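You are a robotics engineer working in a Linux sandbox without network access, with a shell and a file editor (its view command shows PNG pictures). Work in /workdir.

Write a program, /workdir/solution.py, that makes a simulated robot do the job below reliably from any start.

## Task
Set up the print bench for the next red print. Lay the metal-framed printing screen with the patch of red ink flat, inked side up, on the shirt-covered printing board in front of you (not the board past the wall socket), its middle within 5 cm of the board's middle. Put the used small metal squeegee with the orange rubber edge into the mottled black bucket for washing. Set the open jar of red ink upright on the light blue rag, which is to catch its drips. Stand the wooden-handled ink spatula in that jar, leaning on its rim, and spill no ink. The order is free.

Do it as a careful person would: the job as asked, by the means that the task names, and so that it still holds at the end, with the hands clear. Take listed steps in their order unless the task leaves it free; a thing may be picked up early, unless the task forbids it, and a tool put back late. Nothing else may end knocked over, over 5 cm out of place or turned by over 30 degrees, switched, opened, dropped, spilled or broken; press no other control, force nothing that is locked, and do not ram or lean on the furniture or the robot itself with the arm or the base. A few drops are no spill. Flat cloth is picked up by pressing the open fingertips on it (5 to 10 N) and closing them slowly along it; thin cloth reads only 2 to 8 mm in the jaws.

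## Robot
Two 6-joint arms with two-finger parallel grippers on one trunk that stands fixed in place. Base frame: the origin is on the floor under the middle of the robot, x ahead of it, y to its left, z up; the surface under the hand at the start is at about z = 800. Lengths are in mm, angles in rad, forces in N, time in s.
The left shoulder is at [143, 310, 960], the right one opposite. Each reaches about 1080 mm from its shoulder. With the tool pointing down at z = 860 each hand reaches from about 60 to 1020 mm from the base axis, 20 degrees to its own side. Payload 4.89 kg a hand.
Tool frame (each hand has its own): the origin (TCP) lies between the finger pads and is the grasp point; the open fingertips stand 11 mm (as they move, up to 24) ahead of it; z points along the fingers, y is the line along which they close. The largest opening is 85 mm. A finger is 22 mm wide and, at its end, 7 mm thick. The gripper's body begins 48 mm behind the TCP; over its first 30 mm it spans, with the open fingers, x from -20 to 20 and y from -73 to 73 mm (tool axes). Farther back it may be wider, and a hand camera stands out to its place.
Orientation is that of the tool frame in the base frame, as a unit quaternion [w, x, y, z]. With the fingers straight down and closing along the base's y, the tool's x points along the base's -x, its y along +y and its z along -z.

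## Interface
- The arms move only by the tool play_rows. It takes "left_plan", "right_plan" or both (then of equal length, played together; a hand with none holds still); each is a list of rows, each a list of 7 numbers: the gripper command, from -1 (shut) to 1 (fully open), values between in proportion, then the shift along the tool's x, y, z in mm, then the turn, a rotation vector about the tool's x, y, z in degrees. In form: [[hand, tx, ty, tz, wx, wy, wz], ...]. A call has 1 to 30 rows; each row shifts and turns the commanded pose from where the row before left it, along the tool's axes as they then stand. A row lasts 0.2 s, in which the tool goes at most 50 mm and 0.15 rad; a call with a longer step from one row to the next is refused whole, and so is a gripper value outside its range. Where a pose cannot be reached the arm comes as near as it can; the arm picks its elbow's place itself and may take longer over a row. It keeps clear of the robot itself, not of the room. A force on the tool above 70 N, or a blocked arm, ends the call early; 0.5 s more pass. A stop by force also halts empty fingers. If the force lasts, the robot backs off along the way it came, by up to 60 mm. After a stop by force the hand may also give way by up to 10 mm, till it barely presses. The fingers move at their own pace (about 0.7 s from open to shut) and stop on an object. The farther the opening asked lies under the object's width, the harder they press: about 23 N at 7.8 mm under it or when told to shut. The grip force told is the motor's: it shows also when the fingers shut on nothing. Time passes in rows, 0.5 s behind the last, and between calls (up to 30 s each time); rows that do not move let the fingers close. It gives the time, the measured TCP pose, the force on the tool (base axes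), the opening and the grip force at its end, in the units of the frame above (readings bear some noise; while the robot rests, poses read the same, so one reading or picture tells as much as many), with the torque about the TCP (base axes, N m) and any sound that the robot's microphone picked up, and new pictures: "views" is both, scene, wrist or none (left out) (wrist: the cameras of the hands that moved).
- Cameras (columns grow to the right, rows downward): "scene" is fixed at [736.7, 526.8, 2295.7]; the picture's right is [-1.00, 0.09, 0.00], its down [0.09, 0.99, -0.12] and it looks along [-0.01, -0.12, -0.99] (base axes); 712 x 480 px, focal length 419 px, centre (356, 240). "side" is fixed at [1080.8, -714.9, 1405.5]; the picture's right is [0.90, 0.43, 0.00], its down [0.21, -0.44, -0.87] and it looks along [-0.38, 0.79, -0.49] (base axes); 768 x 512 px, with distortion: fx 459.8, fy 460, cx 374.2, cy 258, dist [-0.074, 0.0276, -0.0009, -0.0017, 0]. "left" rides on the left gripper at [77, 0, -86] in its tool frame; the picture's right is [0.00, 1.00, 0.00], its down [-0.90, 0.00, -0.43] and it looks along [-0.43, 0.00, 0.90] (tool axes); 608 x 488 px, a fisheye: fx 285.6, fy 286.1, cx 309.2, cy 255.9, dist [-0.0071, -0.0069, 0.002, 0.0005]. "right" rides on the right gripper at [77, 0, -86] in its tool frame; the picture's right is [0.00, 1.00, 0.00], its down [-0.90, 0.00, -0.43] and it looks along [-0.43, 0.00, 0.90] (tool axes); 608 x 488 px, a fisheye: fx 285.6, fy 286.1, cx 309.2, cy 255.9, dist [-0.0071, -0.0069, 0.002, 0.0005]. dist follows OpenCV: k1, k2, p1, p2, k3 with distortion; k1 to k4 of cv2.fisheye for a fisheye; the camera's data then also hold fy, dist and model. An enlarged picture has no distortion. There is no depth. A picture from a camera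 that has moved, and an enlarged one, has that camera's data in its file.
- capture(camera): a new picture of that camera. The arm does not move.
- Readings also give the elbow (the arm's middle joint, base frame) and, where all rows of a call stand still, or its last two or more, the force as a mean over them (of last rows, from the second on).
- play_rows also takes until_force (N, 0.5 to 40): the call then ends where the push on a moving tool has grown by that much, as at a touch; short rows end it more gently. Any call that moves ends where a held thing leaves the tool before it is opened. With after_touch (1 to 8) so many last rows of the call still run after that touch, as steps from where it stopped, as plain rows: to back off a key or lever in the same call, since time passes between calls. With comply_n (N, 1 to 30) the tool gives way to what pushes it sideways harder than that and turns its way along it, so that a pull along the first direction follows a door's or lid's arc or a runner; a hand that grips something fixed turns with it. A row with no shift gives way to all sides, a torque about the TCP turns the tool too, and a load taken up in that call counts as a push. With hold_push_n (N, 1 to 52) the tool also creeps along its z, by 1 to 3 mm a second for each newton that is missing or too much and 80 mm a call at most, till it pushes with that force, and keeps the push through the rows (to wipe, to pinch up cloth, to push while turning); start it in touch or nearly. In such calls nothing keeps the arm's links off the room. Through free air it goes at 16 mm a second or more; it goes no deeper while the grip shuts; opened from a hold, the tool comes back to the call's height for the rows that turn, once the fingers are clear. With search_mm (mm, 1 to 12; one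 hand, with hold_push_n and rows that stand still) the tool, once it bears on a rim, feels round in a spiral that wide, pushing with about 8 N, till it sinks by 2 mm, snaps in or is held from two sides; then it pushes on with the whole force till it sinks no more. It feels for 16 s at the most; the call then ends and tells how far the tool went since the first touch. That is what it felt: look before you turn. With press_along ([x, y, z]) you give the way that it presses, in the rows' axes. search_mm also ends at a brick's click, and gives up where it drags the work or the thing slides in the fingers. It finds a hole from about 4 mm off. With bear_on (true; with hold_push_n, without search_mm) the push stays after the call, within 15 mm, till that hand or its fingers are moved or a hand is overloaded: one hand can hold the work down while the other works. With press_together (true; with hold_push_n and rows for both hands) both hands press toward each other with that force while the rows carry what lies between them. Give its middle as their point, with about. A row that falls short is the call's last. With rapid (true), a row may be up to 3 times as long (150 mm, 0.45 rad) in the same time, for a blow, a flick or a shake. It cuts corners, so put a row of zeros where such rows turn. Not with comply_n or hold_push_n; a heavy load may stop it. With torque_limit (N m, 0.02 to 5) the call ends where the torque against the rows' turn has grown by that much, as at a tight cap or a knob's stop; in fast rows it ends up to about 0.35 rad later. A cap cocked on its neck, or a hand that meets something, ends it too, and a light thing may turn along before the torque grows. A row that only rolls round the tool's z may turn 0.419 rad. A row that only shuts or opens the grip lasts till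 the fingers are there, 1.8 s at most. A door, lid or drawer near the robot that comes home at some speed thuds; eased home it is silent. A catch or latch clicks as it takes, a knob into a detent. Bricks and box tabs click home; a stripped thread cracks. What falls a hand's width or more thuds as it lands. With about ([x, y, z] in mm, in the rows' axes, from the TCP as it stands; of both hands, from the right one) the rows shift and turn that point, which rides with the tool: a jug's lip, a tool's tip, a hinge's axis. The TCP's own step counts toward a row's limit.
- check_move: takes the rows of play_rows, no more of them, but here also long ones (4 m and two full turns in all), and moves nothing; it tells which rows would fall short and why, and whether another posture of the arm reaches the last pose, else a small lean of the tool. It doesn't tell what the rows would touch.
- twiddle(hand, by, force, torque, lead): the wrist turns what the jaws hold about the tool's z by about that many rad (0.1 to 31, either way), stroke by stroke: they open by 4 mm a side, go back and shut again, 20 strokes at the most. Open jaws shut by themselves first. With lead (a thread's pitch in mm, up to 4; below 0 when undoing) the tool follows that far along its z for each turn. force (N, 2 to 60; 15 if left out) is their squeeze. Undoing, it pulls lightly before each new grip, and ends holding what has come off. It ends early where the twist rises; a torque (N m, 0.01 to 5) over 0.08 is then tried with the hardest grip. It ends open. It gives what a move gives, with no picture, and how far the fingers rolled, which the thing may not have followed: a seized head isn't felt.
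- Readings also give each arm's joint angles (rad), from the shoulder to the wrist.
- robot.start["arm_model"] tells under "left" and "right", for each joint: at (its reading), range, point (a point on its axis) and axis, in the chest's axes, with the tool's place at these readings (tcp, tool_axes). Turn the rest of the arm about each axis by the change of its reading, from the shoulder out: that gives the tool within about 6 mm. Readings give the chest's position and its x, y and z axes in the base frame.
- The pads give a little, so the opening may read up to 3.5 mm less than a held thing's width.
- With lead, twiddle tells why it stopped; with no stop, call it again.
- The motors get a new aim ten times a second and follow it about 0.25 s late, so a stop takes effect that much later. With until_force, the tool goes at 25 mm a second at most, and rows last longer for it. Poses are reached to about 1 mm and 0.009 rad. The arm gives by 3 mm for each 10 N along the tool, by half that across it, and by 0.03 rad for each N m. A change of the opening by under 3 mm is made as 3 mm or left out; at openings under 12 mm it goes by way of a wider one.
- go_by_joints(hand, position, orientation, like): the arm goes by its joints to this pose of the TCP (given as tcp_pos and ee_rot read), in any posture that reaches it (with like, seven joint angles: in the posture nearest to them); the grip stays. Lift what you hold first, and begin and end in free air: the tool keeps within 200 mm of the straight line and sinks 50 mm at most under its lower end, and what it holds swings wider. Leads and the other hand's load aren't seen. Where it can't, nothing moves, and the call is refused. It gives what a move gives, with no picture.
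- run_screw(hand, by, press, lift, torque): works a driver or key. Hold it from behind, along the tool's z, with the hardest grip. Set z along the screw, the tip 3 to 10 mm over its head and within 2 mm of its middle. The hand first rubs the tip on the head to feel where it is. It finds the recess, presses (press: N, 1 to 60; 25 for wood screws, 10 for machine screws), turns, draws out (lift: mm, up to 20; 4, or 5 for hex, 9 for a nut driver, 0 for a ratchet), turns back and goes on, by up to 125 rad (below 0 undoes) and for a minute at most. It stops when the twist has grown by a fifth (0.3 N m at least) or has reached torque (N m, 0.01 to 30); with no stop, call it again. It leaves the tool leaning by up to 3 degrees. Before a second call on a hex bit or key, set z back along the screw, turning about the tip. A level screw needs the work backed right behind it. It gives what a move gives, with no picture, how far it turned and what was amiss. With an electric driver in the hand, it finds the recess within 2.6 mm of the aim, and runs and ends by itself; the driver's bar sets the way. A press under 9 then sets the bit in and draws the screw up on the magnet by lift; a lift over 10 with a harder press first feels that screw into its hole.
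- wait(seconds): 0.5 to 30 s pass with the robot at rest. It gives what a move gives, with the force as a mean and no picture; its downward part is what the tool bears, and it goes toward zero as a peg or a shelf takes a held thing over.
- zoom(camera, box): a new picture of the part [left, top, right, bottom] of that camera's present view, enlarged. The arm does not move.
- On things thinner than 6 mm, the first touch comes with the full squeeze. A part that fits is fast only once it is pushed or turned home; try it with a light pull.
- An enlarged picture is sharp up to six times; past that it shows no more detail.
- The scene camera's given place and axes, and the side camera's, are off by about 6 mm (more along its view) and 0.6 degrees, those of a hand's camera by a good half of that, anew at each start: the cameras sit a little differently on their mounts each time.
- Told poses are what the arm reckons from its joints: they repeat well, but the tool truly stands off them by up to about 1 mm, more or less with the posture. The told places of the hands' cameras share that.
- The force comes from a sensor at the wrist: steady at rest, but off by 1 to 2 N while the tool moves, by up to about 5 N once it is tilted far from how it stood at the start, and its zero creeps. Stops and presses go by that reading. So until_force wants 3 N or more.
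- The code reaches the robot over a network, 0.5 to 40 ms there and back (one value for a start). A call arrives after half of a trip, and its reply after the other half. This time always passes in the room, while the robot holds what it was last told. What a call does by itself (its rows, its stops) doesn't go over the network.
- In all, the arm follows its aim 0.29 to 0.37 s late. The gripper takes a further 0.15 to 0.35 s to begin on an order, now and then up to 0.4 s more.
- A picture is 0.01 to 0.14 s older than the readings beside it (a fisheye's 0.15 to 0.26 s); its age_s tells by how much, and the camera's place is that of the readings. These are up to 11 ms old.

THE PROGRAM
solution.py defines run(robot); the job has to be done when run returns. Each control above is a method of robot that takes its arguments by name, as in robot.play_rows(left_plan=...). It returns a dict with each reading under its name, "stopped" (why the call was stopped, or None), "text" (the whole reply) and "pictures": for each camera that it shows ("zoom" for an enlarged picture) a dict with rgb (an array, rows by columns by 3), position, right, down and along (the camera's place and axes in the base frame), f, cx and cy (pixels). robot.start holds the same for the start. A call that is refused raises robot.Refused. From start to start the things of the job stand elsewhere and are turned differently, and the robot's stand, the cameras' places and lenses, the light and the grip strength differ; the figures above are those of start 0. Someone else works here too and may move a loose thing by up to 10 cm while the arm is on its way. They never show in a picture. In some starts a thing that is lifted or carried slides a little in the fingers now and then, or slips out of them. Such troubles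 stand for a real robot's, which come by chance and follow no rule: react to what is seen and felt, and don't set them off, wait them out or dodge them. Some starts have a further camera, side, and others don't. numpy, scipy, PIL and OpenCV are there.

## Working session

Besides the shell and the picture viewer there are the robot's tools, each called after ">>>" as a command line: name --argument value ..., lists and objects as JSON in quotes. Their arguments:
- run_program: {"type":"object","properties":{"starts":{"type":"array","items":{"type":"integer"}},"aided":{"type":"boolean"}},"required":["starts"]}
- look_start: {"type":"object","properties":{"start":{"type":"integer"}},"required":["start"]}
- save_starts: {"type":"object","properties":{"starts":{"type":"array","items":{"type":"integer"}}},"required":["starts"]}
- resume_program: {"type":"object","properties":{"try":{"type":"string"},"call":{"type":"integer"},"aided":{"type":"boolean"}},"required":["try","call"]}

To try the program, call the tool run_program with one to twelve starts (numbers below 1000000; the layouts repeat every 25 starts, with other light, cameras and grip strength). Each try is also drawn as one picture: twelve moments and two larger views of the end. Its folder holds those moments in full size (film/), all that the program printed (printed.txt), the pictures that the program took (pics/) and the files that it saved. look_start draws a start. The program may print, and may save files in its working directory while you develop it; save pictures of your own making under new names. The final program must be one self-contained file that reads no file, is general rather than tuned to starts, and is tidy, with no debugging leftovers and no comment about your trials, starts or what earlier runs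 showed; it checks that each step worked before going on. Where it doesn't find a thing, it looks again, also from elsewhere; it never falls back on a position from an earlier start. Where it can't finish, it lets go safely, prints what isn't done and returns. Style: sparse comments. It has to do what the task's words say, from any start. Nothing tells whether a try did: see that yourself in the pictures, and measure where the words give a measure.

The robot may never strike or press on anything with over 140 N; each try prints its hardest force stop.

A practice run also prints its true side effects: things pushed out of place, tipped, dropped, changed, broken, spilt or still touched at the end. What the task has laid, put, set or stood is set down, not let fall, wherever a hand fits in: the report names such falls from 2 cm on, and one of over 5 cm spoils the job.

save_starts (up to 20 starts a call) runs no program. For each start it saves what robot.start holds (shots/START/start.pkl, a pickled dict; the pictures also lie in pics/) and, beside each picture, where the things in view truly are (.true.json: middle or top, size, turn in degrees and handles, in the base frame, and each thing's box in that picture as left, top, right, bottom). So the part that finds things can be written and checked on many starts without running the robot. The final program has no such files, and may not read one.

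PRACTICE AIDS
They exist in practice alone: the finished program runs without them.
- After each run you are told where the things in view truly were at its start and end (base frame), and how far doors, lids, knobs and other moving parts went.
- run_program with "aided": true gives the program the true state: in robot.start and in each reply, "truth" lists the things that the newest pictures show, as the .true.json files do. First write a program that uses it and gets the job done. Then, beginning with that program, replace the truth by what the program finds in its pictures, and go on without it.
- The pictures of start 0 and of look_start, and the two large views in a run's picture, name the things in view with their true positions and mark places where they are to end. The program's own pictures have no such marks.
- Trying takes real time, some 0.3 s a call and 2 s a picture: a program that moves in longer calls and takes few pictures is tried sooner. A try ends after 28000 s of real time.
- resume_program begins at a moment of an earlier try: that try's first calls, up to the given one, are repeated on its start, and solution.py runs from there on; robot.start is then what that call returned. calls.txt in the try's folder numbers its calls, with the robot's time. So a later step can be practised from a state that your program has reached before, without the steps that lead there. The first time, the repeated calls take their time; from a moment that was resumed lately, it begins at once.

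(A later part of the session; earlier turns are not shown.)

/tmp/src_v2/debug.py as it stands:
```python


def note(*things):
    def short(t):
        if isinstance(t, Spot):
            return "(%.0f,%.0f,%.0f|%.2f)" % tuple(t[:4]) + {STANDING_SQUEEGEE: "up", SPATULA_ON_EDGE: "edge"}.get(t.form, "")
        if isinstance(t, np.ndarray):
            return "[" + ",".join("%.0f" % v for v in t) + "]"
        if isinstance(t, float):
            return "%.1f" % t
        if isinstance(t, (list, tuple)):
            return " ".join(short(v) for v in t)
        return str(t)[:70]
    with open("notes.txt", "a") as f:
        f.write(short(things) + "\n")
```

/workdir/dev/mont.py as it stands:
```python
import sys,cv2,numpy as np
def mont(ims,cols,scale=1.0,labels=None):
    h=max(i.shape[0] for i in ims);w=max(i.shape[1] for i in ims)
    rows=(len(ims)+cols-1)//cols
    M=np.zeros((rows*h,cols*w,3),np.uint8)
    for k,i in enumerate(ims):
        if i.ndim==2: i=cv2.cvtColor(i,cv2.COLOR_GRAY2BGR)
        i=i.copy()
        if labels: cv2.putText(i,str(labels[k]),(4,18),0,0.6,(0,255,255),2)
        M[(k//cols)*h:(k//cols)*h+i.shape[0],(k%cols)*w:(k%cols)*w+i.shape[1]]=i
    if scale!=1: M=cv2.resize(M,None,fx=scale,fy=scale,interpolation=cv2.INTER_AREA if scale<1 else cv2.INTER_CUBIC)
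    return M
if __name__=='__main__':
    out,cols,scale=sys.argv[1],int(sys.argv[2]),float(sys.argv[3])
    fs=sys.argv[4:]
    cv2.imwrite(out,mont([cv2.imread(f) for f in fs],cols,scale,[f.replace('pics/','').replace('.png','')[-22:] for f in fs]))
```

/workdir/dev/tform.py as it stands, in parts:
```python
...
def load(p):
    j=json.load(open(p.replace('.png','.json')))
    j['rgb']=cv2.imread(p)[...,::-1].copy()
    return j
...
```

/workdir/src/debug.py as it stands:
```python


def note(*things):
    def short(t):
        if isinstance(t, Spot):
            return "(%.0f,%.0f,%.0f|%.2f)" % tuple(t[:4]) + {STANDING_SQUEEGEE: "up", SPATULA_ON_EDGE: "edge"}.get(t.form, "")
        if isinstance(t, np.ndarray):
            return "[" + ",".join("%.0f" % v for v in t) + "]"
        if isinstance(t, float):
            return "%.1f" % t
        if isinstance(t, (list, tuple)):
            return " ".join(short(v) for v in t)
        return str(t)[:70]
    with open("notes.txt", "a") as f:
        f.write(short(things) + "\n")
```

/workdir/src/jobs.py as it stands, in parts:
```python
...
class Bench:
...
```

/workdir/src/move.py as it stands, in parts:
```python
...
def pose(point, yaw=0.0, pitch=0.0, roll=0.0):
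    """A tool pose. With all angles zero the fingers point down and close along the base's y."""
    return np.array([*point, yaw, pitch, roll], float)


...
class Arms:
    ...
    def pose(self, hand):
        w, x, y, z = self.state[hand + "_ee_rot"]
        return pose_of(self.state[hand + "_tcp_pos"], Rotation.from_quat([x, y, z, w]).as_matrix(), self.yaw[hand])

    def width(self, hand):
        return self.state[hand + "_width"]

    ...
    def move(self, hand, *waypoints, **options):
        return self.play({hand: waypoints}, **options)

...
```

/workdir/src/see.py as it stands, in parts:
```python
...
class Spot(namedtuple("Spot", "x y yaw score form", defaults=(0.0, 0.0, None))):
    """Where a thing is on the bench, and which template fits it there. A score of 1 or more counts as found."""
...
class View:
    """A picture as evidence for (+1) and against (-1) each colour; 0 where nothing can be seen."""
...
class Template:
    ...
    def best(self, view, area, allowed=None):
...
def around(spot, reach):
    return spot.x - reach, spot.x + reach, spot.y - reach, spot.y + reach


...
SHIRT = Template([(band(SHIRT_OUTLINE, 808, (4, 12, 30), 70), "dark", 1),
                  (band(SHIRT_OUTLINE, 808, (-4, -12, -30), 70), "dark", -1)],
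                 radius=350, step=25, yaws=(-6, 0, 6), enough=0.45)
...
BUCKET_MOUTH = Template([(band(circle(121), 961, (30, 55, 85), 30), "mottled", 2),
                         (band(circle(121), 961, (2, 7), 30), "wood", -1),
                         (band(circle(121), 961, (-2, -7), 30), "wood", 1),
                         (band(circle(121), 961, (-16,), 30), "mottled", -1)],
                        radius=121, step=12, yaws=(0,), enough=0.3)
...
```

View /tmp/ends.png

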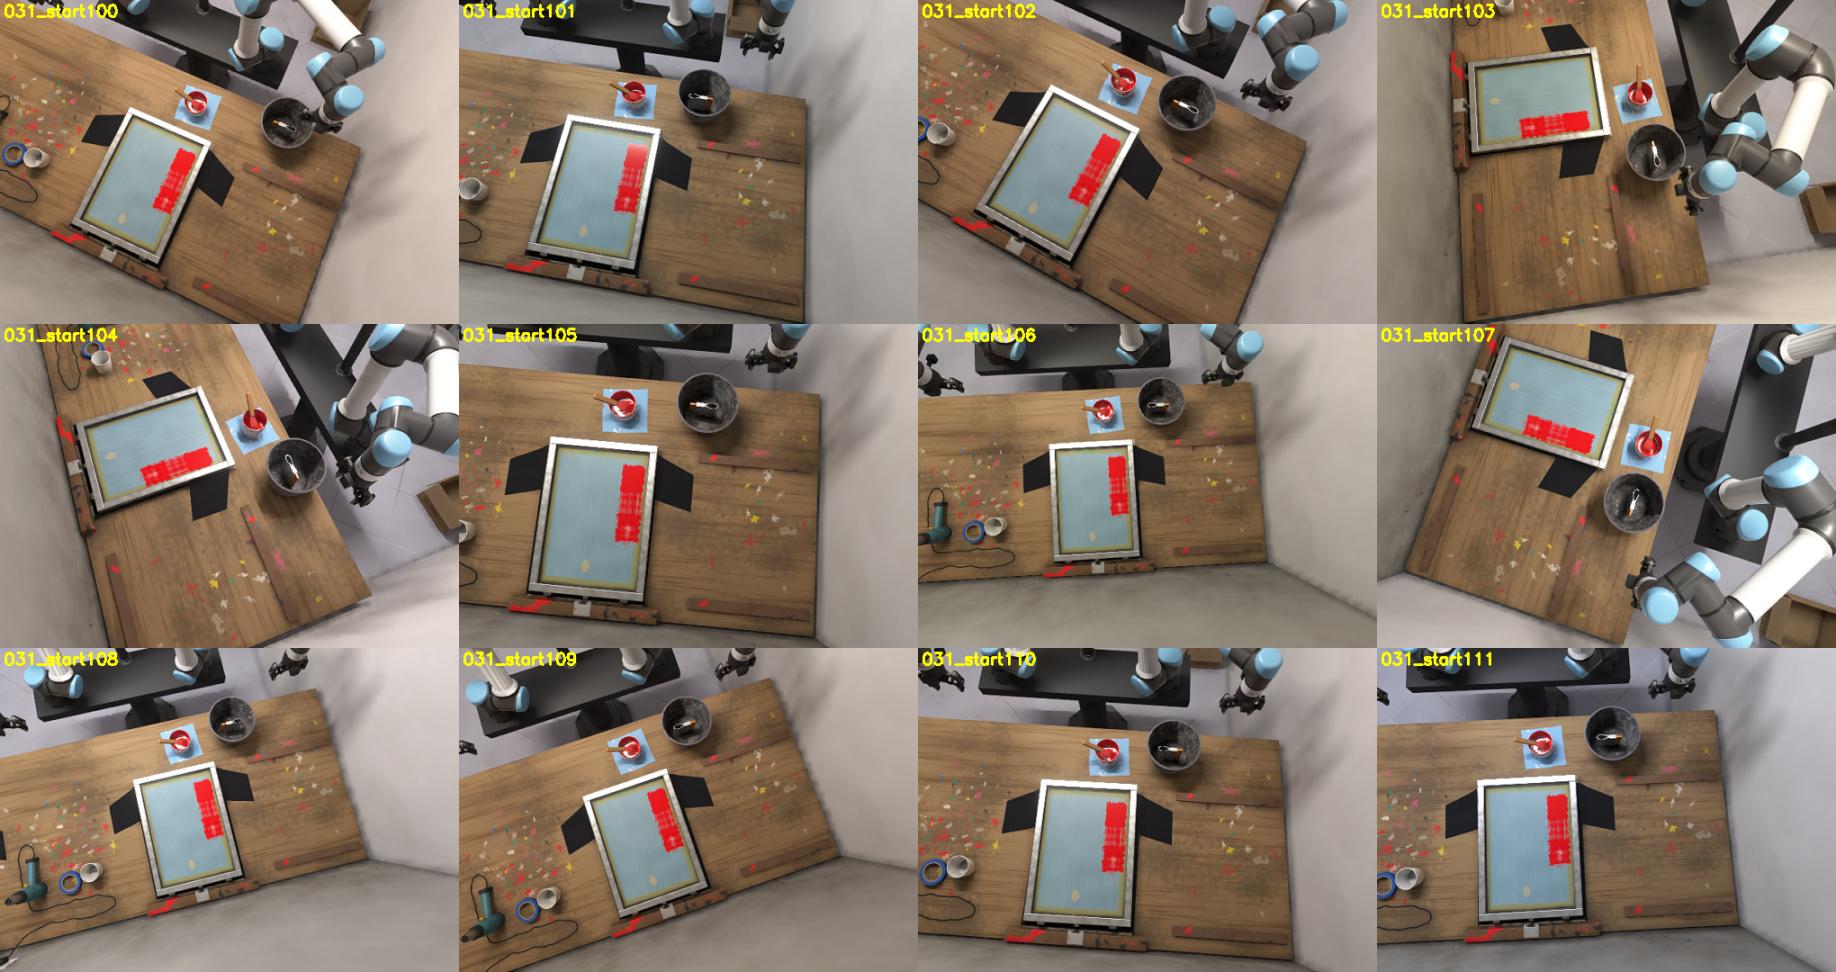

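>>> run_program --starts '[112,113,114,115,116,117,118,119,120,121,122,123]'

```text
start 112: the program ran to its end; ended at 271 s after 143 calls; force stops 0; side effects: none; picture: runs/032_start112/film.png
truly, at the start (base frame, mm): inking screen middle [989.0, 802.0, 827.0], turned -90.0 degrees; left platen top [978.0, 140.0, 812.0], turned -90.0 degrees; small squeegee middle [551.0, 970.0, 810.0], turned 30.0 degrees; small bucket middle [485.0, 508.0, 880.0], turned 57.0 degrees; red ink jar middle [415.0, 29.0, 843.0], turned 173.0 degrees; wiping rag middle [500.0, 211.0, 802.0], its own corners [[395.0, 298.0, 800.0], [410.0, 107.0, 800.0], [601.0, 126.0, 800.0], [585.0, 315.0, 800.0]], 96% lying open; ink spatula middle [413.0, -100.0, 808.0], turned 0.0 degrees; red jar top [415.0, 29.0, 804.0], turned 173.0 degrees
truly, at the end (base frame, mm): inking screen middle [962.0, 136.0, 829.0], turned -90.0 degrees; left platen top [978.0, 140.0, 812.0], turned -90.0 degrees; small squeegee middle [489.0, 504.0, 859.0], turned -83.0 degrees; small bucket middle [485.0, 508.0, 880.0], turned 57.0 degrees; red ink jar middle [500.0, 210.0, 843.0], turned 173.0 degrees; wiping rag middle [500.0, 211.0, 801.0], its own corners [[394.0, 300.0, 800.0], [409.0, 106.0, 800.0], [602.0, 125.0, 800.0], [587.0, 318.0, 800.0]], 98% lying open; ink spatula middle [499.0, 179.0, 878.0], turned 89.0 degrees; red jar top [500.0, 210.0, 805.0], turned 173.0 degrees
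The bench is set up.

start 113: the program ran to its end; ended at 255 s after 130 calls; force stops 0; side effects: none; picture: runs/032_start113/film.png
truly, at the start (base frame, mm): inking screen middle [931.0, 780.0, 827.0], turned -90.0 degrees; left platen top [928.0, 140.0, 812.0], turned -90.0 degrees; small squeegee middle [367.0, 774.0, 810.0], turned 56.0 degrees; small bucket middle [475.0, 478.0, 880.0], turned -179.0 degrees; red ink jar middle [385.0, 19.0, 843.0], turned 104.0 degrees; wiping rag middle [450.0, 211.0, 802.0], its own corners [[345.0, 298.0, 800.0], [360.0, 107.0, 800.0], [551.0, 126.0, 800.0], [535.0, 315.0, 800.0]], 96% lying open; ink spatula middle [363.0, -100.0, 808.0], turned 0.0 degrees; red jar top [385.0, 19.0, 804.0], turned 104.0 degrees
truly, at the end (base frame, mm): inking screen middle [915.0, 132.0, 829.0], turned -90.0 degrees; left platen top [928.0, 140.0, 812.0], turned -90.0 degrees; small squeegee middle [485.0, 473.0, 859.0], turned -16.0 degrees; small bucket middle [475.0, 478.0, 880.0], turned -179.0 degrees; red ink jar middle [446.0, 209.0, 843.0], turned 105.0 degrees; wiping rag middle [450.0, 211.0, 801.0], its own corners [[344.0, 301.0, 800.0], [359.0, 106.0, 800.0], [552.0, 125.0, 800.0], [537.0, 318.0, 800.0]], 99% lying open; ink spatula middle [446.0, 179.0, 878.0], turned 90.0 degrees; red jar top [446.0, 209.0, 805.0], turned 105.0 degrees
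The bench is set up.

start 114: the program ran to its end; ended at 218 s after 111 calls; force stops 0; side effects: none; picture: runs/032_start114/film.png
truly, at the start (base frame, mm): inking screen middle [881.0, 530.0, 827.0], turned -90.0 degrees; left platen top [878.0, -110.0, 812.0], turned -90.0 degrees; small squeegee middle [439.0, 718.0, 810.0], turned 175.0 degrees; small bucket middle [367.0, 287.0, 880.0], turned -176.0 degrees; red ink jar middle [388.0, -223.0, 843.0], turned 83.0 degrees; wiping rag middle [400.0, -39.0, 802.0], its own corners [[295.0, 48.0, 800.0], [310.0, -143.0, 800.0], [501.0, -124.0, 800.0], [485.0, 65.0, 800.0]], 96% lying open; ink spatula middle [313.0, -350.0, 808.0], turned 0.0 degrees; red jar top [388.0, -223.0, 804.0], turned 83.0 degrees
truly, at the end (base frame, mm): inking screen middle [866.0, -111.0, 829.0], turned -90.0 degrees; left platen top [878.0, -110.0, 812.0], turned -90.0 degrees; small squeegee middle [389.0, 285.0, 859.0], turned -11.0 degrees; small bucket middle [388.0, 277.0, 880.0], turned -175.0 degrees; red ink jar middle [399.0, -42.0, 843.0], turned 82.0 degrees; wiping rag middle [400.0, -38.0, 801.0], its own corners [[294.0, 51.0, 800.0], [309.0, -144.0, 800.0], [502.0, -125.0, 800.0], [487.0, 68.0, 800.0]], 98% lying open; ink spatula middle [397.0, -73.0, 878.0], turned 90.0 degrees; red jar top [399.0, -42.0, 805.0], turned 82.0 degrees
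The bench is set up.

start 115: the program ran to its end; ended at 303 s after 178 calls; force stops 0; side effects: black bucket tipped; black bucket was pushed out of place; black bucket is still touched; picture: runs/032_start115/film.png
truly, at the start (base frame, mm): inking screen middle [881.0, 630.0, 827.0], turned -90.0 degrees; left platen top [878.0, -10.0, 812.0], turned -90.0 degrees; small squeegee middle [434.0, 704.0, 810.0], turned -150.0 degrees; small bucket middle [347.0, 310.0, 880.0], turned -177.0 degrees; red ink jar middle [446.0, -130.0, 843.0], turned 57.0 degrees; wiping rag middle [400.0, 61.0, 802.0], its own corners [[295.0, 148.0, 800.0], [310.0, -43.0, 800.0], [501.0, -24.0, 800.0], [485.0, 165.0, 800.0]], 96% lying open; ink spatula middle [313.0, -250.0, 808.0], turned 0.0 degrees; red jar top [446.0, -130.0, 804.0], turned 57.0 degrees
truly, at the end (base frame, mm): inking screen middle [868.0, -6.0, 829.0], turned -90.0 degrees; left platen top [878.0, -10.0, 812.0], turned -90.0 degrees; small squeegee middle [273.0, 198.0, 855.0], turned -73.0 degrees; small bucket middle [236.0, 67.0, 895.0], turned 164.0 degrees; red ink jar middle [399.0, 48.0, 844.0], turned 51.0 degrees; wiping rag middle [394.0, 53.0, 802.0], its own corners [[273.0, 108.0, 800.0], [310.0, -42.0, 800.0], [504.0, -22.0, 800.0], [460.0, 169.0, 800.0]], 91% lying open; ink spatula middle [313.0, -250.0, 808.0], turned 0.0 degrees; red jar top [399.0, 48.0, 805.0], turned 51.0 degrees
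Trouble: the spatula cannot be taken to the jar from where it lies
Trouble: the spatula cannot be taken to the jar from where it lies
Trouble: the spatula cannot be taken to the jar from where it lies
Trouble: the spatula cannot be taken to the jar from where it lies
Trouble: the spatula cannot be taken to the jar from where it lies
Trouble: the spatula cannot be taken to the jar from where it lies
Trouble: the spatula cannot be taken to the jar from where it lies
Trouble: the spatula cannot be taken to the jar from where it lies
Trouble: the spatula cannot be taken to the jar from where it lies
Trouble: the spatula cannot be taken to the jar from where it lies
Not done: the spatula is not in the jar

start 116: the program ran to its end; ended at 298 s after 150 calls; force stops 0; side effects: none; picture: runs/032_start116/film.png
truly, at the start (base frame, mm): inking screen middle [981.0, 680.0, 827.0], turned -90.0 degrees; left platen top [978.0, 40.0, 812.0], turned -90.0 degrees; small squeegee middle [477.0, 876.0, 810.0], turned -39.0 degrees; small bucket middle [472.0, 435.0, 880.0], turned 56.0 degrees; red ink jar middle [435.0, -86.0, 843.0], turned -114.0 degrees; wiping rag middle [500.0, 111.0, 802.0], its own corners [[395.0, 198.0, 800.0], [410.0, 7.0, 800.0], [601.0, 26.0, 800.0], [585.0, 215.0, 800.0]], 96% lying open; ink spatula middle [413.0, -200.0, 808.0], turned 0.0 degrees; red jar top [435.0, -86.0, 804.0], turned -114.0 degrees
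truly, at the end (base frame, mm): inking screen middle [966.0, 35.0, 829.0], turned -90.0 degrees; left platen top [978.0, 40.0, 812.0], turned -90.0 degrees; small squeegee middle [473.0, 429.0, 859.0], turned 157.0 degrees; small bucket middle [472.0, 435.0, 880.0], turned 56.0 degrees; red ink jar middle [503.0, 97.0, 843.0], turned -112.0 degrees; wiping rag middle [500.0, 111.0, 801.0], its own corners [[394.0, 201.0, 800.0], [409.0, 6.0, 800.0], [602.0, 26.0, 800.0], [587.0, 218.0, 800.0]], 99% lying open; ink spatula middle [500.0, 66.0, 878.0], turned 84.0 degrees; red jar top [503.0, 97.0, 805.0], turned -112.0 degrees
The bench is set up.

start 117: the program ran to its end; ended at 227 s after 112 calls; force stops 0; side effects: none; picture: runs/032_start117/film.png
truly, at the start (base frame, mm): inking screen middle [931.0, 680.0, 827.0], turned -90.0 degrees; left platen top [928.0, 40.0, 812.0], turned -90.0 degrees; small squeegee middle [368.0, 749.0, 810.0], turned 68.0 degrees; small bucket middle [466.0, 463.0, 880.0], turned 91.0 degrees; red ink jar middle [470.0, -88.0, 843.0], turned -68.0 degrees; wiping rag middle [450.0, 111.0, 802.0], its own corners [[345.0, 198.0, 800.0], [360.0, 7.0, 800.0], [551.0, 26.0, 800.0], [535.0, 215.0, 800.0]], 96% lying open; ink spatula middle [363.0, -200.0, 808.0], turned 0.0 degrees; red jar top [470.0, -88.0, 804.0], turned -68.0 degrees
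truly, at the end (base frame, mm): inking screen middle [915.0, 34.0, 829.0], turned -91.0 degrees; left platen top [928.0, 40.0, 812.0], turned -90.0 degrees; small squeegee middle [469.0, 451.0, 859.0], turned -49.0 degrees; small bucket middle [466.0, 463.0, 880.0], turned 91.0 degrees; red ink jar middle [451.0, 102.0, 843.0], turned -72.0 degrees; wiping rag middle [450.0, 110.0, 801.0], its own corners [[344.0, 199.0, 800.0], [359.0, 5.0, 800.0], [552.0, 24.0, 800.0], [537.0, 216.0, 800.0]], 100% lying open; ink spatula middle [450.0, 71.0, 878.0], turned 91.0 degrees; red jar top [451.0, 102.0, 805.0], turned -72.0 degrees
The bench is set up.

start 118: the program ran to its end; ended at 237 s after 120 calls; force stops 0; side effects: none; picture: runs/032_start118/film.png
truly, at the start (base frame, mm): inking screen middle [981.0, 730.0, 827.0], turned -90.0 degrees; left platen top [978.0, 90.0, 812.0], turned -90.0 degrees; small squeegee middle [406.0, 737.0, 810.0], turned -16.0 degrees; small bucket middle [514.0, 433.0, 880.0], turned -80.0 degrees; red ink jar middle [544.0, -41.0, 843.0], turned -107.0 degrees; wiping rag middle [500.0, 161.0, 802.0], its own corners [[395.0, 248.0, 800.0], [410.0, 57.0, 800.0], [601.0, 76.0, 800.0], [585.0, 265.0, 800.0]], 96% lying open; ink spatula middle [413.0, -150.0, 808.0], turned 0.0 degrees; red jar top [544.0, -41.0, 804.0], turned -107.0 degrees
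truly, at the end (base frame, mm): inking screen middle [969.0, 95.0, 829.0], turned -90.0 degrees; left platen top [978.0, 90.0, 812.0], turned -90.0 degrees; small squeegee middle [512.0, 424.0, 859.0], turned 82.0 degrees; small bucket middle [514.0, 433.0, 880.0], turned -80.0 degrees; red ink jar middle [503.0, 147.0, 843.0], turned -105.0 degrees; wiping rag middle [500.0, 161.0, 801.0], its own corners [[394.0, 250.0, 800.0], [409.0, 56.0, 800.0], [603.0, 76.0, 800.0], [587.0, 268.0, 800.0]], 99% lying open; ink spatula middle [505.0, 116.0, 878.0], turned 90.0 degrees; red jar top [503.0, 147.0, 805.0], turned -105.0 degrees
The bench is set up.

start 119: the program ran to its end; ended at 238 s after 121 calls; force stops 0; side effects: none; picture: runs/032_start119/film.png
truly, at the start (base frame, mm): inking screen middle [931.0, 680.0, 827.0], turned -90.0 degrees; left platen top [928.0, 40.0, 812.0], turned -90.0 degrees; small squeegee middle [479.0, 784.0, 810.0], turned 89.0 degrees; small bucket middle [475.0, 442.0, 880.0], turned 175.0 degrees; red ink jar middle [432.0, -83.0, 843.0], turned 118.0 degrees; wiping rag middle [450.0, 111.0, 802.0], its own corners [[345.0, 198.0, 800.0], [360.0, 7.0, 800.0], [551.0, 26.0, 800.0], [535.0, 215.0, 800.0]], 96% lying open; ink spatula middle [363.0, -200.0, 808.0], turned 0.0 degrees; red jar top [432.0, -83.0, 804.0], turned 118.0 degrees
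truly, at the end (base frame, mm): inking screen middle [922.0, 37.0, 829.0], turned -90.0 degrees; left platen top [928.0, 40.0, 812.0], turned -90.0 degrees; small squeegee middle [474.0, 438.0, 859.0], turned -11.0 degrees; small bucket middle [475.0, 442.0, 880.0], turned 175.0 degrees; red ink jar middle [451.0, 115.0, 843.0], turned 109.0 degrees; wiping rag middle [450.0, 111.0, 801.0], its own corners [[343.0, 200.0, 800.0], [359.0, 6.0, 800.0], [552.0, 25.0, 800.0], [537.0, 218.0, 800.0]], 99% lying open; ink spatula middle [452.0, 84.0, 878.0], turned 91.0 degrees; red jar top [451.0, 115.0, 805.0], turned 109.0 degrees
The bench is set up.

start 120: the program ran to its end; ended at 227 s after 112 calls; force stops 0; side effects: none; picture: runs/032_start120/film.png
truly, at the start (base frame, mm): inking screen middle [881.0, 730.0, 827.0], turned -90.0 degrees; left platen top [878.0, 90.0, 812.0], turned -90.0 degrees; small squeegee middle [391.0, 708.0, 810.0], turned 57.0 degrees; small bucket middle [415.0, 432.0, 880.0], turned 90.0 degrees; red ink jar middle [316.0, -22.0, 843.0], turned 101.0 degrees; wiping rag middle [400.0, 161.0, 802.0], its own corners [[295.0, 248.0, 800.0], [310.0, 57.0, 800.0], [501.0, 76.0, 800.0], [485.0, 265.0, 800.0]], 96% lying open; ink spatula middle [313.0, -150.0, 808.0], turned 0.0 degrees; red jar top [316.0, -22.0, 804.0], turned 101.0 degrees
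truly, at the end (base frame, mm): inking screen middle [867.0, 83.0, 829.0], turned -90.0 degrees; left platen top [878.0, 90.0, 812.0], turned -90.0 degrees; small squeegee middle [421.0, 426.0, 859.0], turned -60.0 degrees; small bucket middle [415.0, 432.0, 880.0], turned 90.0 degrees; red ink jar middle [395.0, 160.0, 843.0], turned 105.0 degrees; wiping rag middle [400.0, 161.0, 801.0], its own corners [[294.0, 250.0, 800.0], [309.0, 56.0, 800.0], [502.0, 75.0, 800.0], [487.0, 268.0, 800.0]], 98% lying open; ink spatula middle [396.0, 129.0, 877.0], turned 90.0 degrees; red jar top [395.0, 161.0, 805.0], turned 105.0 degrees
The bench is set up.

start 121: the program ran to its end; ended at 265 s after 135 calls; force stops 0; side effects: none; picture: runs/032_start121/film.png
truly, at the start (base frame, mm): inking screen middle [931.0, 730.0, 827.0], turned -90.0 degrees; left platen top [928.0, 90.0, 812.0], turned -90.0 degrees; small squeegee middle [492.0, 921.0, 810.0], turned -154.0 degrees; small bucket middle [458.0, 384.0, 880.0], turned -178.0 degrees; red ink jar middle [467.0, -264.0, 843.0], turned 138.0 degrees; wiping rag middle [450.0, 161.0, 802.0], its own corners [[345.0, 248.0, 800.0], [360.0, 57.0, 800.0], [551.0, 76.0, 800.0], [535.0, 265.0, 800.0]], 96% lying open; ink spatula middle [363.0, -150.0, 808.0], turned 0.0 degrees; red jar top [467.0, -264.0, 804.0], turned 138.0 degrees
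truly, at the end (base frame, mm): inking screen middle [926.0, 85.0, 829.0], turned -91.0 degrees; left platen top [928.0, 90.0, 812.0], turned -90.0 degrees; small squeegee middle [451.0, 385.0, 859.0], turned -25.0 degrees; small bucket middle [458.0, 384.0, 880.0], turned -178.0 degrees; red ink jar middle [451.0, 157.0, 843.0], turned 135.0 degrees; wiping rag middle [450.0, 162.0, 801.0], its own corners [[344.0, 251.0, 800.0], [359.0, 56.0, 800.0], [552.0, 75.0, 800.0], [537.0, 268.0, 800.0]], 98% lying open; ink spatula middle [453.0, 126.0, 878.0], turned 91.0 degrees; red jar top [451.0, 157.0, 805.0], turned 135.0 degrees
The bench is set up.

start 122: the program ran to its end; ended at 270 s after 137 calls; force stops 0; side effects: none; picture: runs/032_start122/film.png
truly, at the start (base frame, mm): inking screen middle [981.0, 730.0, 827.0], turned -90.0 degrees; left platen top [978.0, 90.0, 812.0], turned -90.0 degrees; small squeegee middle [548.0, 647.0, 810.0], turned -92.0 degrees; small bucket middle [512.0, 406.0, 880.0], turned -2.0 degrees; red ink jar middle [561.0, -31.0, 843.0], turned -164.0 degrees; wiping rag middle [500.0, 161.0, 802.0], its own corners [[395.0, 248.0, 800.0], [410.0, 57.0, 800.0], [601.0, 76.0, 800.0], [585.0, 265.0, 800.0]], 96% lying open; ink spatula middle [413.0, -150.0, 808.0], turned 0.0 degrees; red jar top [561.0, -31.0, 804.0], turned -164.0 degrees
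truly, at the end (base frame, mm): inking screen middle [967.0, 91.0, 829.0], turned -90.0 degrees; left platen top [978.0, 90.0, 812.0], turned -90.0 degrees; small squeegee middle [507.0, 414.0, 859.0], turned 5.0 degrees; small bucket middle [512.0, 406.0, 880.0], turned -2.0 degrees; red ink jar middle [499.0, 155.0, 843.0], turned -165.0 degrees; wiping rag middle [500.0, 161.0, 801.0], its own corners [[394.0, 250.0, 800.0], [409.0, 56.0, 800.0], [603.0, 75.0, 800.0], [587.0, 268.0, 800.0]], 99% lying open; ink spatula middle [500.0, 124.0, 878.0], turned 90.0 degrees; red jar top [499.0, 155.0, 805.0], turned -165.0 degrees
The bench is set up.

start 123: the program ran to its end; ended at 281 s after 140 calls; force stops 0; side effects: none; picture: runs/032_start123/film.png
truly, at the start (base frame, mm): inking screen middle [981.0, 730.0, 827.0], turned -90.0 degrees; left platen top [978.0, 90.0, 812.0], turned -90.0 degrees; small squeegee middle [491.0, 828.0, 810.0], turned -27.0 degrees; small bucket middle [518.0, 423.0, 880.0], turned -174.0 degrees; red ink jar middle [449.0, -40.0, 843.0], turned -75.0 degrees; wiping rag middle [500.0, 161.0, 802.0], its own corners [[395.0, 248.0, 800.0], [410.0, 57.0, 800.0], [601.0, 76.0, 800.0], [585.0, 265.0, 800.0]], 96% lying open; ink spatula middle [413.0, -150.0, 808.0], turned 0.0 degrees; red jar top [449.0, -40.0, 804.0], turned -75.0 degrees
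truly, at the end (base frame, mm): inking screen middle [971.0, 89.0, 829.0], turned -90.0 degrees; left platen top [978.0, 90.0, 812.0], turned -90.0 degrees; small squeegee middle [521.0, 415.0, 859.0], turned 2.0 degrees; small bucket middle [518.0, 423.0, 880.0], turned -174.0 degrees; red ink jar middle [500.0, 155.0, 843.0], turned -75.0 degrees; wiping rag middle [500.0, 161.0, 801.0], its own corners [[394.0, 250.0, 800.0], [409.0, 56.0, 800.0], [602.0, 75.0, 800.0], [587.0, 268.0, 800.0]], 99% lying open; ink spatula middle [501.0, 124.0, 877.0], turned 90.0 degrees; red jar top [500.0, 155.0, 805.0], turned -75.0 degrees
The bench is set up.
```

View /workdir/runs/032_start115/film.png

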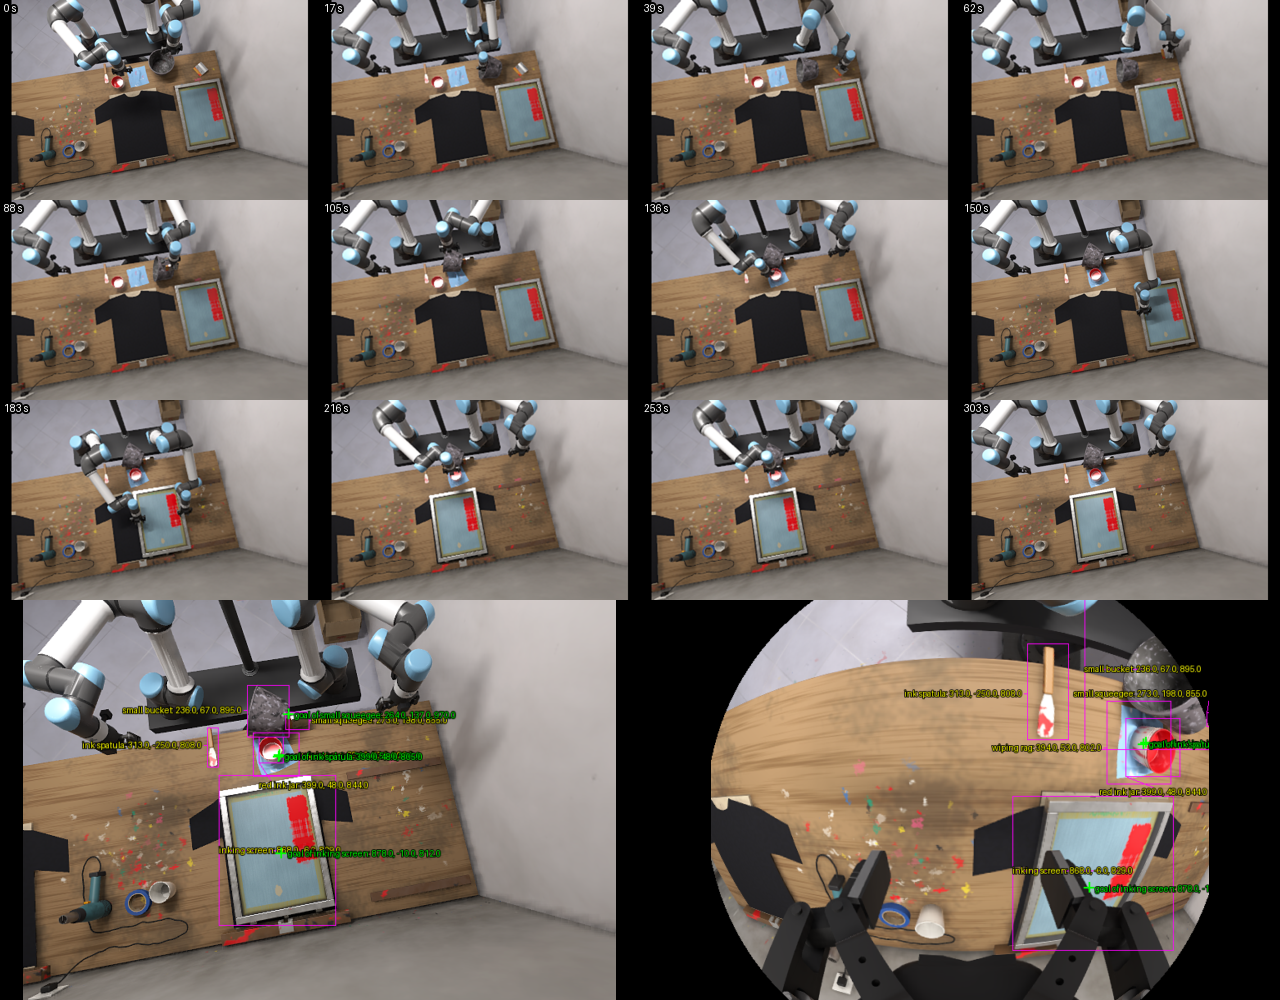

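```bash
cd /workdir; cp solution.py /tmp/solution_v3_final.py; cp -r src /tmp/src_v3; ls runs/032_start115/film; ls runs/032_start115/pics | grep png | tr '\n' ' '; grep capture runs/032_start115/calls.txt | tr '\n' ';'; head -24 runs/023_start65/notes.txt | cut -c1-120
```

```text
00_0s.png
01_17s.png
02_39s.png
03_62s.png
04_88s.png
05_105s.png
06_136s.png
07_150s.png
08_183s.png
09_216s.png
10_253s.png
11_303s.png
000_left.png 000_right.png 000_scene.png 000_side.png 004_scene.png 006_left.png 009_left.png 019_left.png 021_left.png 024_left.png 034_left.png 044_left.png 054_left.png 064_left.png 066_left.png 068_left.png 076_left.png 079_left.png 083_right.png 085_right.png 087_right.png 100_right.png 104_left.png 105_scene.png 107_scene.png 122_left.png 123_scene.png 127_scene.png 141_left.png 145_right.png 147_right.png 149_right.png 152_right.png 154_right.png 156_right.png 158_right.png 160_right.png 163_right.png 165_right.png 167_right.png 169_right.png 171_right.png 174_right.png 176_right.png 178_right.png 180_right.png 182_right.png 185_right.png 187_right.png 189_right.png 191_right.png 193_right.png 195_right.png 198_right.png 200_right.png 202_right.png 204_right.png 206_right.png 208_right.png 211_right.png 3 5.1 s capture;5 9.1 s capture;7 12.3 s capture;15 24.2 s capture;17 26.2 s capture;19 32.6 s capture;27 46.5 s capture;35 59.5 s capture;43 71.2 s capture;50 87.8 s capture;52 89.5 s capture;54 91.1 s capture;60 103.1 s capture;62 105.5 s capture;65 112.8 s capture;67 115.2 s capture;69 118.4 s capture;79 139.6 s capture;82 146.1 s capture;83 146.2 s capture;85 149.6 s capture;98 173.2 s capture;99 173.3 s capture;102 182.5 s capture;114 207.8 s capture;117 215.9 s capture;119 217.3 s capture;121 224.3 s capture;123 227.9 s capture;125 229.2 s capture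;127 232.2 s capture;129 235.8 s capture;131 237.2 s capture;133 240.2 s capture;135 243.8 s capture;137 245.1 s capture;139 248.1 s capture;141 251.7 s capture;143 253.0 s capture;145 256.0 s capture;147 259.6 s capture;149 261.0 s capture;151 264.0 s capture;153 267.5 s capture;155 268.9 s capture;157 271.9 s capture;159 275.5 s capture;161 276.8 s capture;163 279.8 s capture;165 283.4 s capture;167 284.8 s capture;169 287.7 s capture;171 291.4 s capture;173 292.7 s capture;175 295.7 s capture;177 299.3 s capture;SEE printing board (876,-6,1|1.41)
SEE bucket (351,309,0|1.82)
rubber 0
STOP left [381,309,828,0,-0,-0] 0.0 left hand): the force on the tool changed by as much as was asked; the
SEE bucket (381,300,0|2.12)
SEE squeegee (430,702,-149|1.63)
corner (249,900,0|2.68)
drag [432,699,842,108,0,0] [349,789,842,72,0,0] 36.7
STOP left [432,699,842,108,-0,-0] 0.0 left hand): the force on the tool changed by as much as was asked; the
SEE squeegee (350,793,179|1.61)
corner (249,900,0|3.22)
drag [350,789,842,89,0,0] [270,804,842,91,0,0] 36.7
STOP left [349,789,842,89,0,-0] 0.0 left hand): the force on the tool changed by as much as was asked; the
SEE squeegee (277,807,176|1.50)
corner (249,900,0|2.53)
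drag [277,803,842,88,0,0] [270,804,842,92,0,0] 39.2
STOP left [278,804,842,88,-0,0] 0.0 left hand): the force on the tool changed by as much as was asked; the
SEE squeegee (270,809,179|1.47)
corner (249,900,0|2.54)
bucket (377,298,0|1.35) 15.8
STOP left [377,298,939,90,-0,0] 15.8 left hand): the force on the tool changed by as much as was asked; the
SEE bucket (381,299,0|1.99)
rubber 68
SEE rag (392,59,5|2.75)
```

```bash
cd /workdir; d=runs/032_start115; python dev/mont.py /tmp/m1.png 3 0.85 $d/pics/000_side.png $d/pics/004_scene.png $d/pics/006_left.png $d/pics/009_left.png $d/film/01_17s.png $d/pics/019_left.png; head -16 $d/calls.txt | tr '\n' ';'; cat $d/pics/009_left.json $d/pics/006_left.json
```

```text
1 1.9 s play_rows;2 5.0 s play_rows;3 5.1 s capture;4 9.1 s play_rows;5 9.1 s capture;6 12.3 s play_rows;7 12.3 s capture;8 14.9 s play_rows;9 16.0 s play_rows;10 17.4 s play_rows;11 18.7 s play_rows;12 20.4 s play_rows;13 21.7 s play_rows;14 24.2 s play_rows;15 24.2 s capture;16 26.2 s play_rows;{"position": [335.7, 285.8, 1276.9], "right": [0.0073, 1.0, 0.0016], "down": [0.9017, -0.0073, 0.4323], "along": [0.4323, -0.0018, -0.9017], "f": 285.6, "cx": 309.2, "cy": 255.9, "fy": 286.1, "dist": [-0.0071, -0.0069, 0.002, 0.0005], "model": "fisheye", "age_s": 0.239}{"position": [514.7, 2.8, 1183.8], "right": [0.0008, 1.0, -0.0021], "down": [0.762, 0.0007, 0.6476], "along": [0.6476, -0.0021, -0.762], "f": 285.6, "cx": 309.2, "cy": 255.9, "fy": 286.1, "dist": [-0.0071, -0.0069, 0.002, 0.0005], "model": "fisheye", "age_s": 0.233}
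```

View /tmp/m1.png

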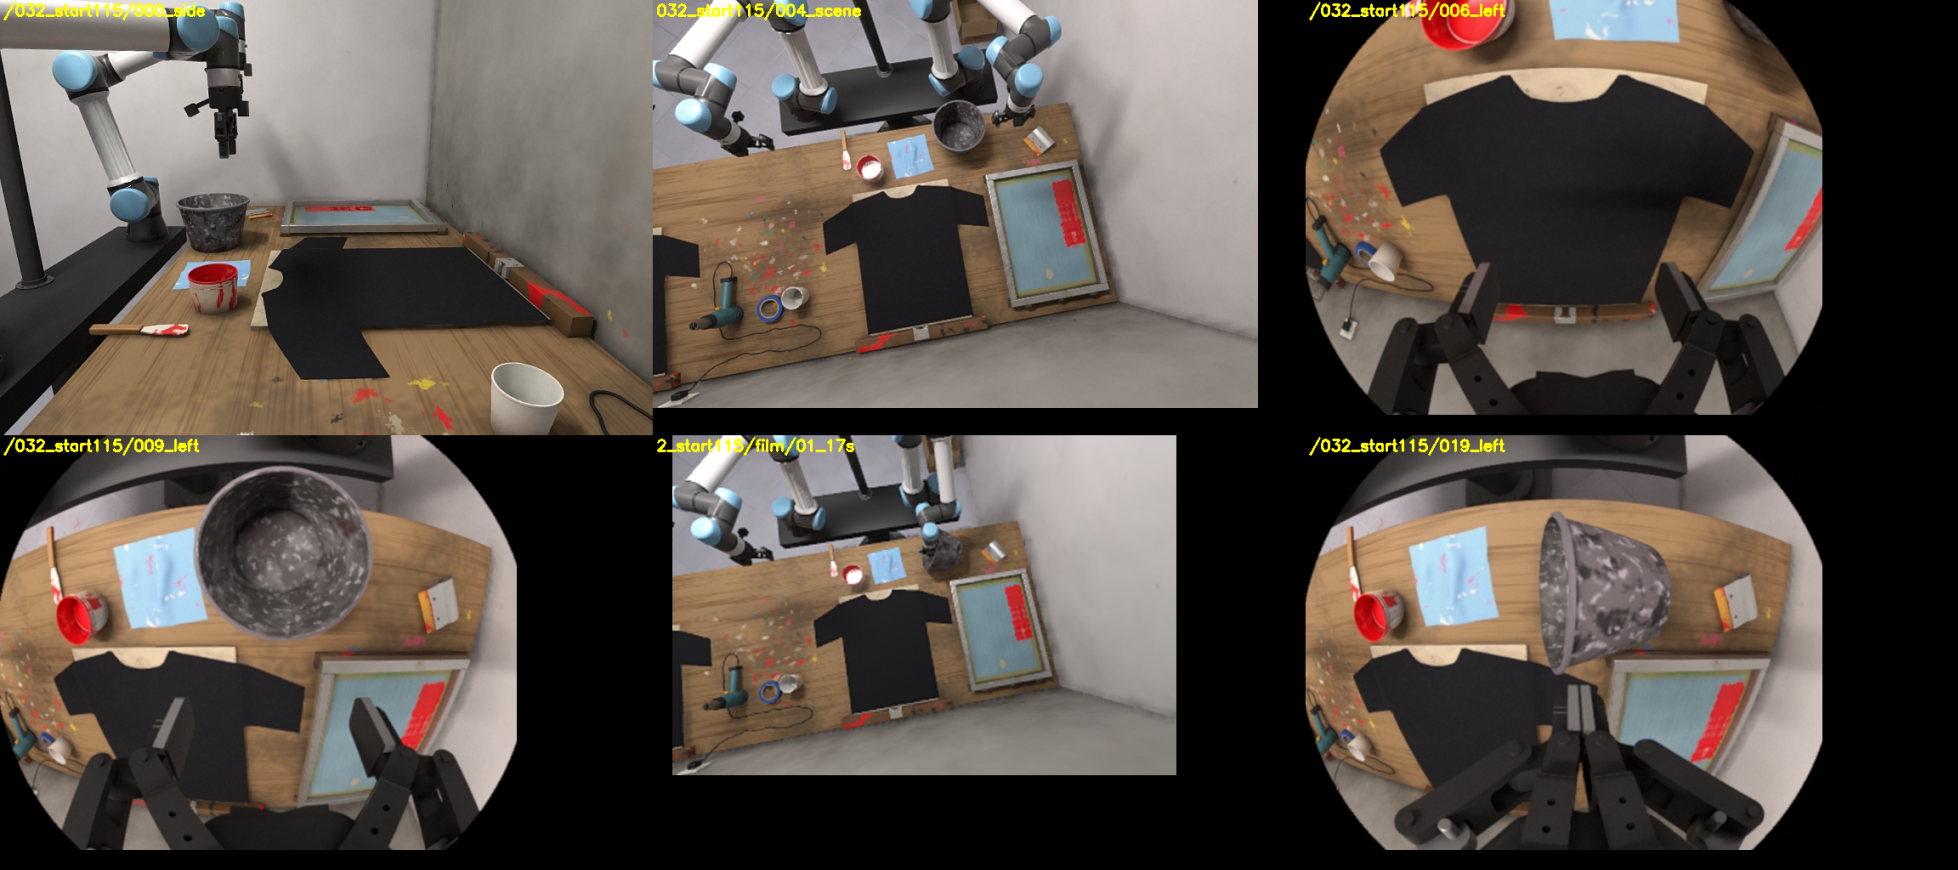

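```bash
cd /workdir; sh dev/build.sh; python - <<'E'
import sys; sys.path.insert(0,'dev')
from tform import *
for p in ['009_left','019_left','021_left']:
    v=S.View(load('runs/032_start115/pics/%s.png'%p))
    print(p, np.round(S.BUCKET_MOUTH.best(v,S.around(S.Spot(343,286),170))[:4],2), v.camera['position'])
v=S.View(load('runs/032_start115/pics/006_left.png')); print(np.round(S.SHIRT.best(v,S.around(S.Spot(878,-10),170))[:4],2))
E
cat > dev/d4.py <<'E'

def run(robot):
    b = Bench(robot); arms = b.arms
    def tr():
        t = {t["name"]: t for t in robot.capture(camera="side")["truth"]}.get("small bucket", {})
        print(arms.pose("left").round(0), arms.width("left"), t.get("centre"), t.get("tilt"), arms.state["stopped"], np.round(arms.state["left_joint angles"], 2))
    tr()
    arms.opening["left"] = 0.0
    for z in (1100, 1030, 990, 950, 910, 880, 861, 846):
        arms.move("left", pose((380, 309, z))); tr()
E
cat src/see.py src/move.py src/jobs.py src/debug.py dev/d4.py > solution.py
```

```text
009_left [350.48 316.04   0.     1.95] [335.7, 285.8, 1276.9]
019_left [423.2  367.28   0.     1.29] [345.0, 317.0, 1276.7]
021_left [420.2  381.8    0.     1.04] [403.0, 355.8, 1276.1]
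[ 8.7825e+02 -6.5000e+00 -3.0000e-01  1.3600e+00]
```

>>> resume_program --try "032_start115" --call 7 --aided true

```text
start 115: the program ran to its end; ended at 20 s after 17 calls; force stops 0; side effects: black bucket is still touched; picture: runs/033_start115/film.png
truly, at the start (base frame, mm): inking screen middle [881.0, 630.0, 827.0], turned -90.0 degrees; left platen top [878.0, -10.0, 812.0], turned -90.0 degrees; small squeegee middle [434.0, 704.0, 810.0], turned -150.0 degrees; small bucket middle [347.0, 310.0, 880.0], turned -177.0 degrees; red ink jar middle [446.0, -130.0, 843.0], turned 57.0 degrees; wiping rag middle [400.0, 61.0, 802.0], its own corners [[295.0, 148.0, 800.0], [310.0, -43.0, 800.0], [501.0, -24.0, 800.0], [485.0, 165.0, 800.0]], 96% lying open; ink spatula middle [313.0, -250.0, 808.0], turned 0.0 degrees; red jar top [446.0, -130.0, 804.0], turned 57.0 degrees
truly, at the end (base frame, mm): inking screen middle [881.0, 630.0, 827.0], turned -90.0 degrees; left platen top [878.0, -10.0, 812.0], turned -90.0 degrees; small squeegee middle [434.0, 704.0, 810.0], turned -150.0 degrees; small bucket middle [367.0, 347.0, 880.0], turned -179.0 degrees; red ink jar middle [446.0, -130.0, 843.0], turned 57.0 degrees; wiping rag middle [400.0, 61.0, 802.0], its own corners [[295.0, 148.0, 800.0], [310.0, -43.0, 800.0], [501.0, -24.0, 800.0], [485.0, 165.0, 800.0]], 96% lying open; ink spatula middle [313.0, -250.0, 808.0], turned 0.0 degrees; red jar top [446.0, -130.0, 804.0], turned 57.0 degrees
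[ 413.  285. 1191.   -0.   -0.   -0.] 85.3 [347.0, 310.0, 880.0] 0 None [ 0.   -0.32  0.    1.71  1.4   1.57 -0.  ]
[ 380.  309. 1100.    0.    0.    0.] 0.0 [347.0, 310.0, 880.0] 0 None [-0.08 -0.44  0.    2.01  1.57  1.57 -0.07]
[ 380.  309. 1030.    0.    0.    0.] 0.0 [347.0, 310.0, 880.0] 0 None [-0.08 -0.42  0.    2.18  1.76  1.57 -0.07]
[380. 309. 990.   0.  -0.  -0.] 0.0 [356.0, 378.0, 880.0] 0 None [-0.07 -0.39  0.    2.28  1.89  1.58 -0.07]
[380. 309. 950.   0.  -0.   0.] 0.0 [362.0, 401.0, 880.0] 0 None [-0.08 -0.34  0.    2.36  2.02  1.57 -0.07]
[379. 309. 911.  -0.   0.  -0.] 0.0 [370.0, 381.0, 890.0] 8 None [-0.07 -0.28  0.    2.43  2.15  1.57 -0.08]
[380. 309. 880.   0.   0.   0.] 0.0 [370.0, 366.0, 893.0] 10 None [-0.07 -0.21  0.    2.48  2.27  1.57 -0.07]
[380. 309. 861.  -0.   0.   0.] 0.0 [367.0, 350.0, 880.0] 0 None [-0.08 -0.16  0.    2.51  2.35  1.57 -0.08]
[380. 309. 846.   0.  -0.  -0.] 0.0 [367.0, 347.0, 880.0] 0 None [-0.07 -0.11  0.    2.53  2.42  1.58 -0.06]
```

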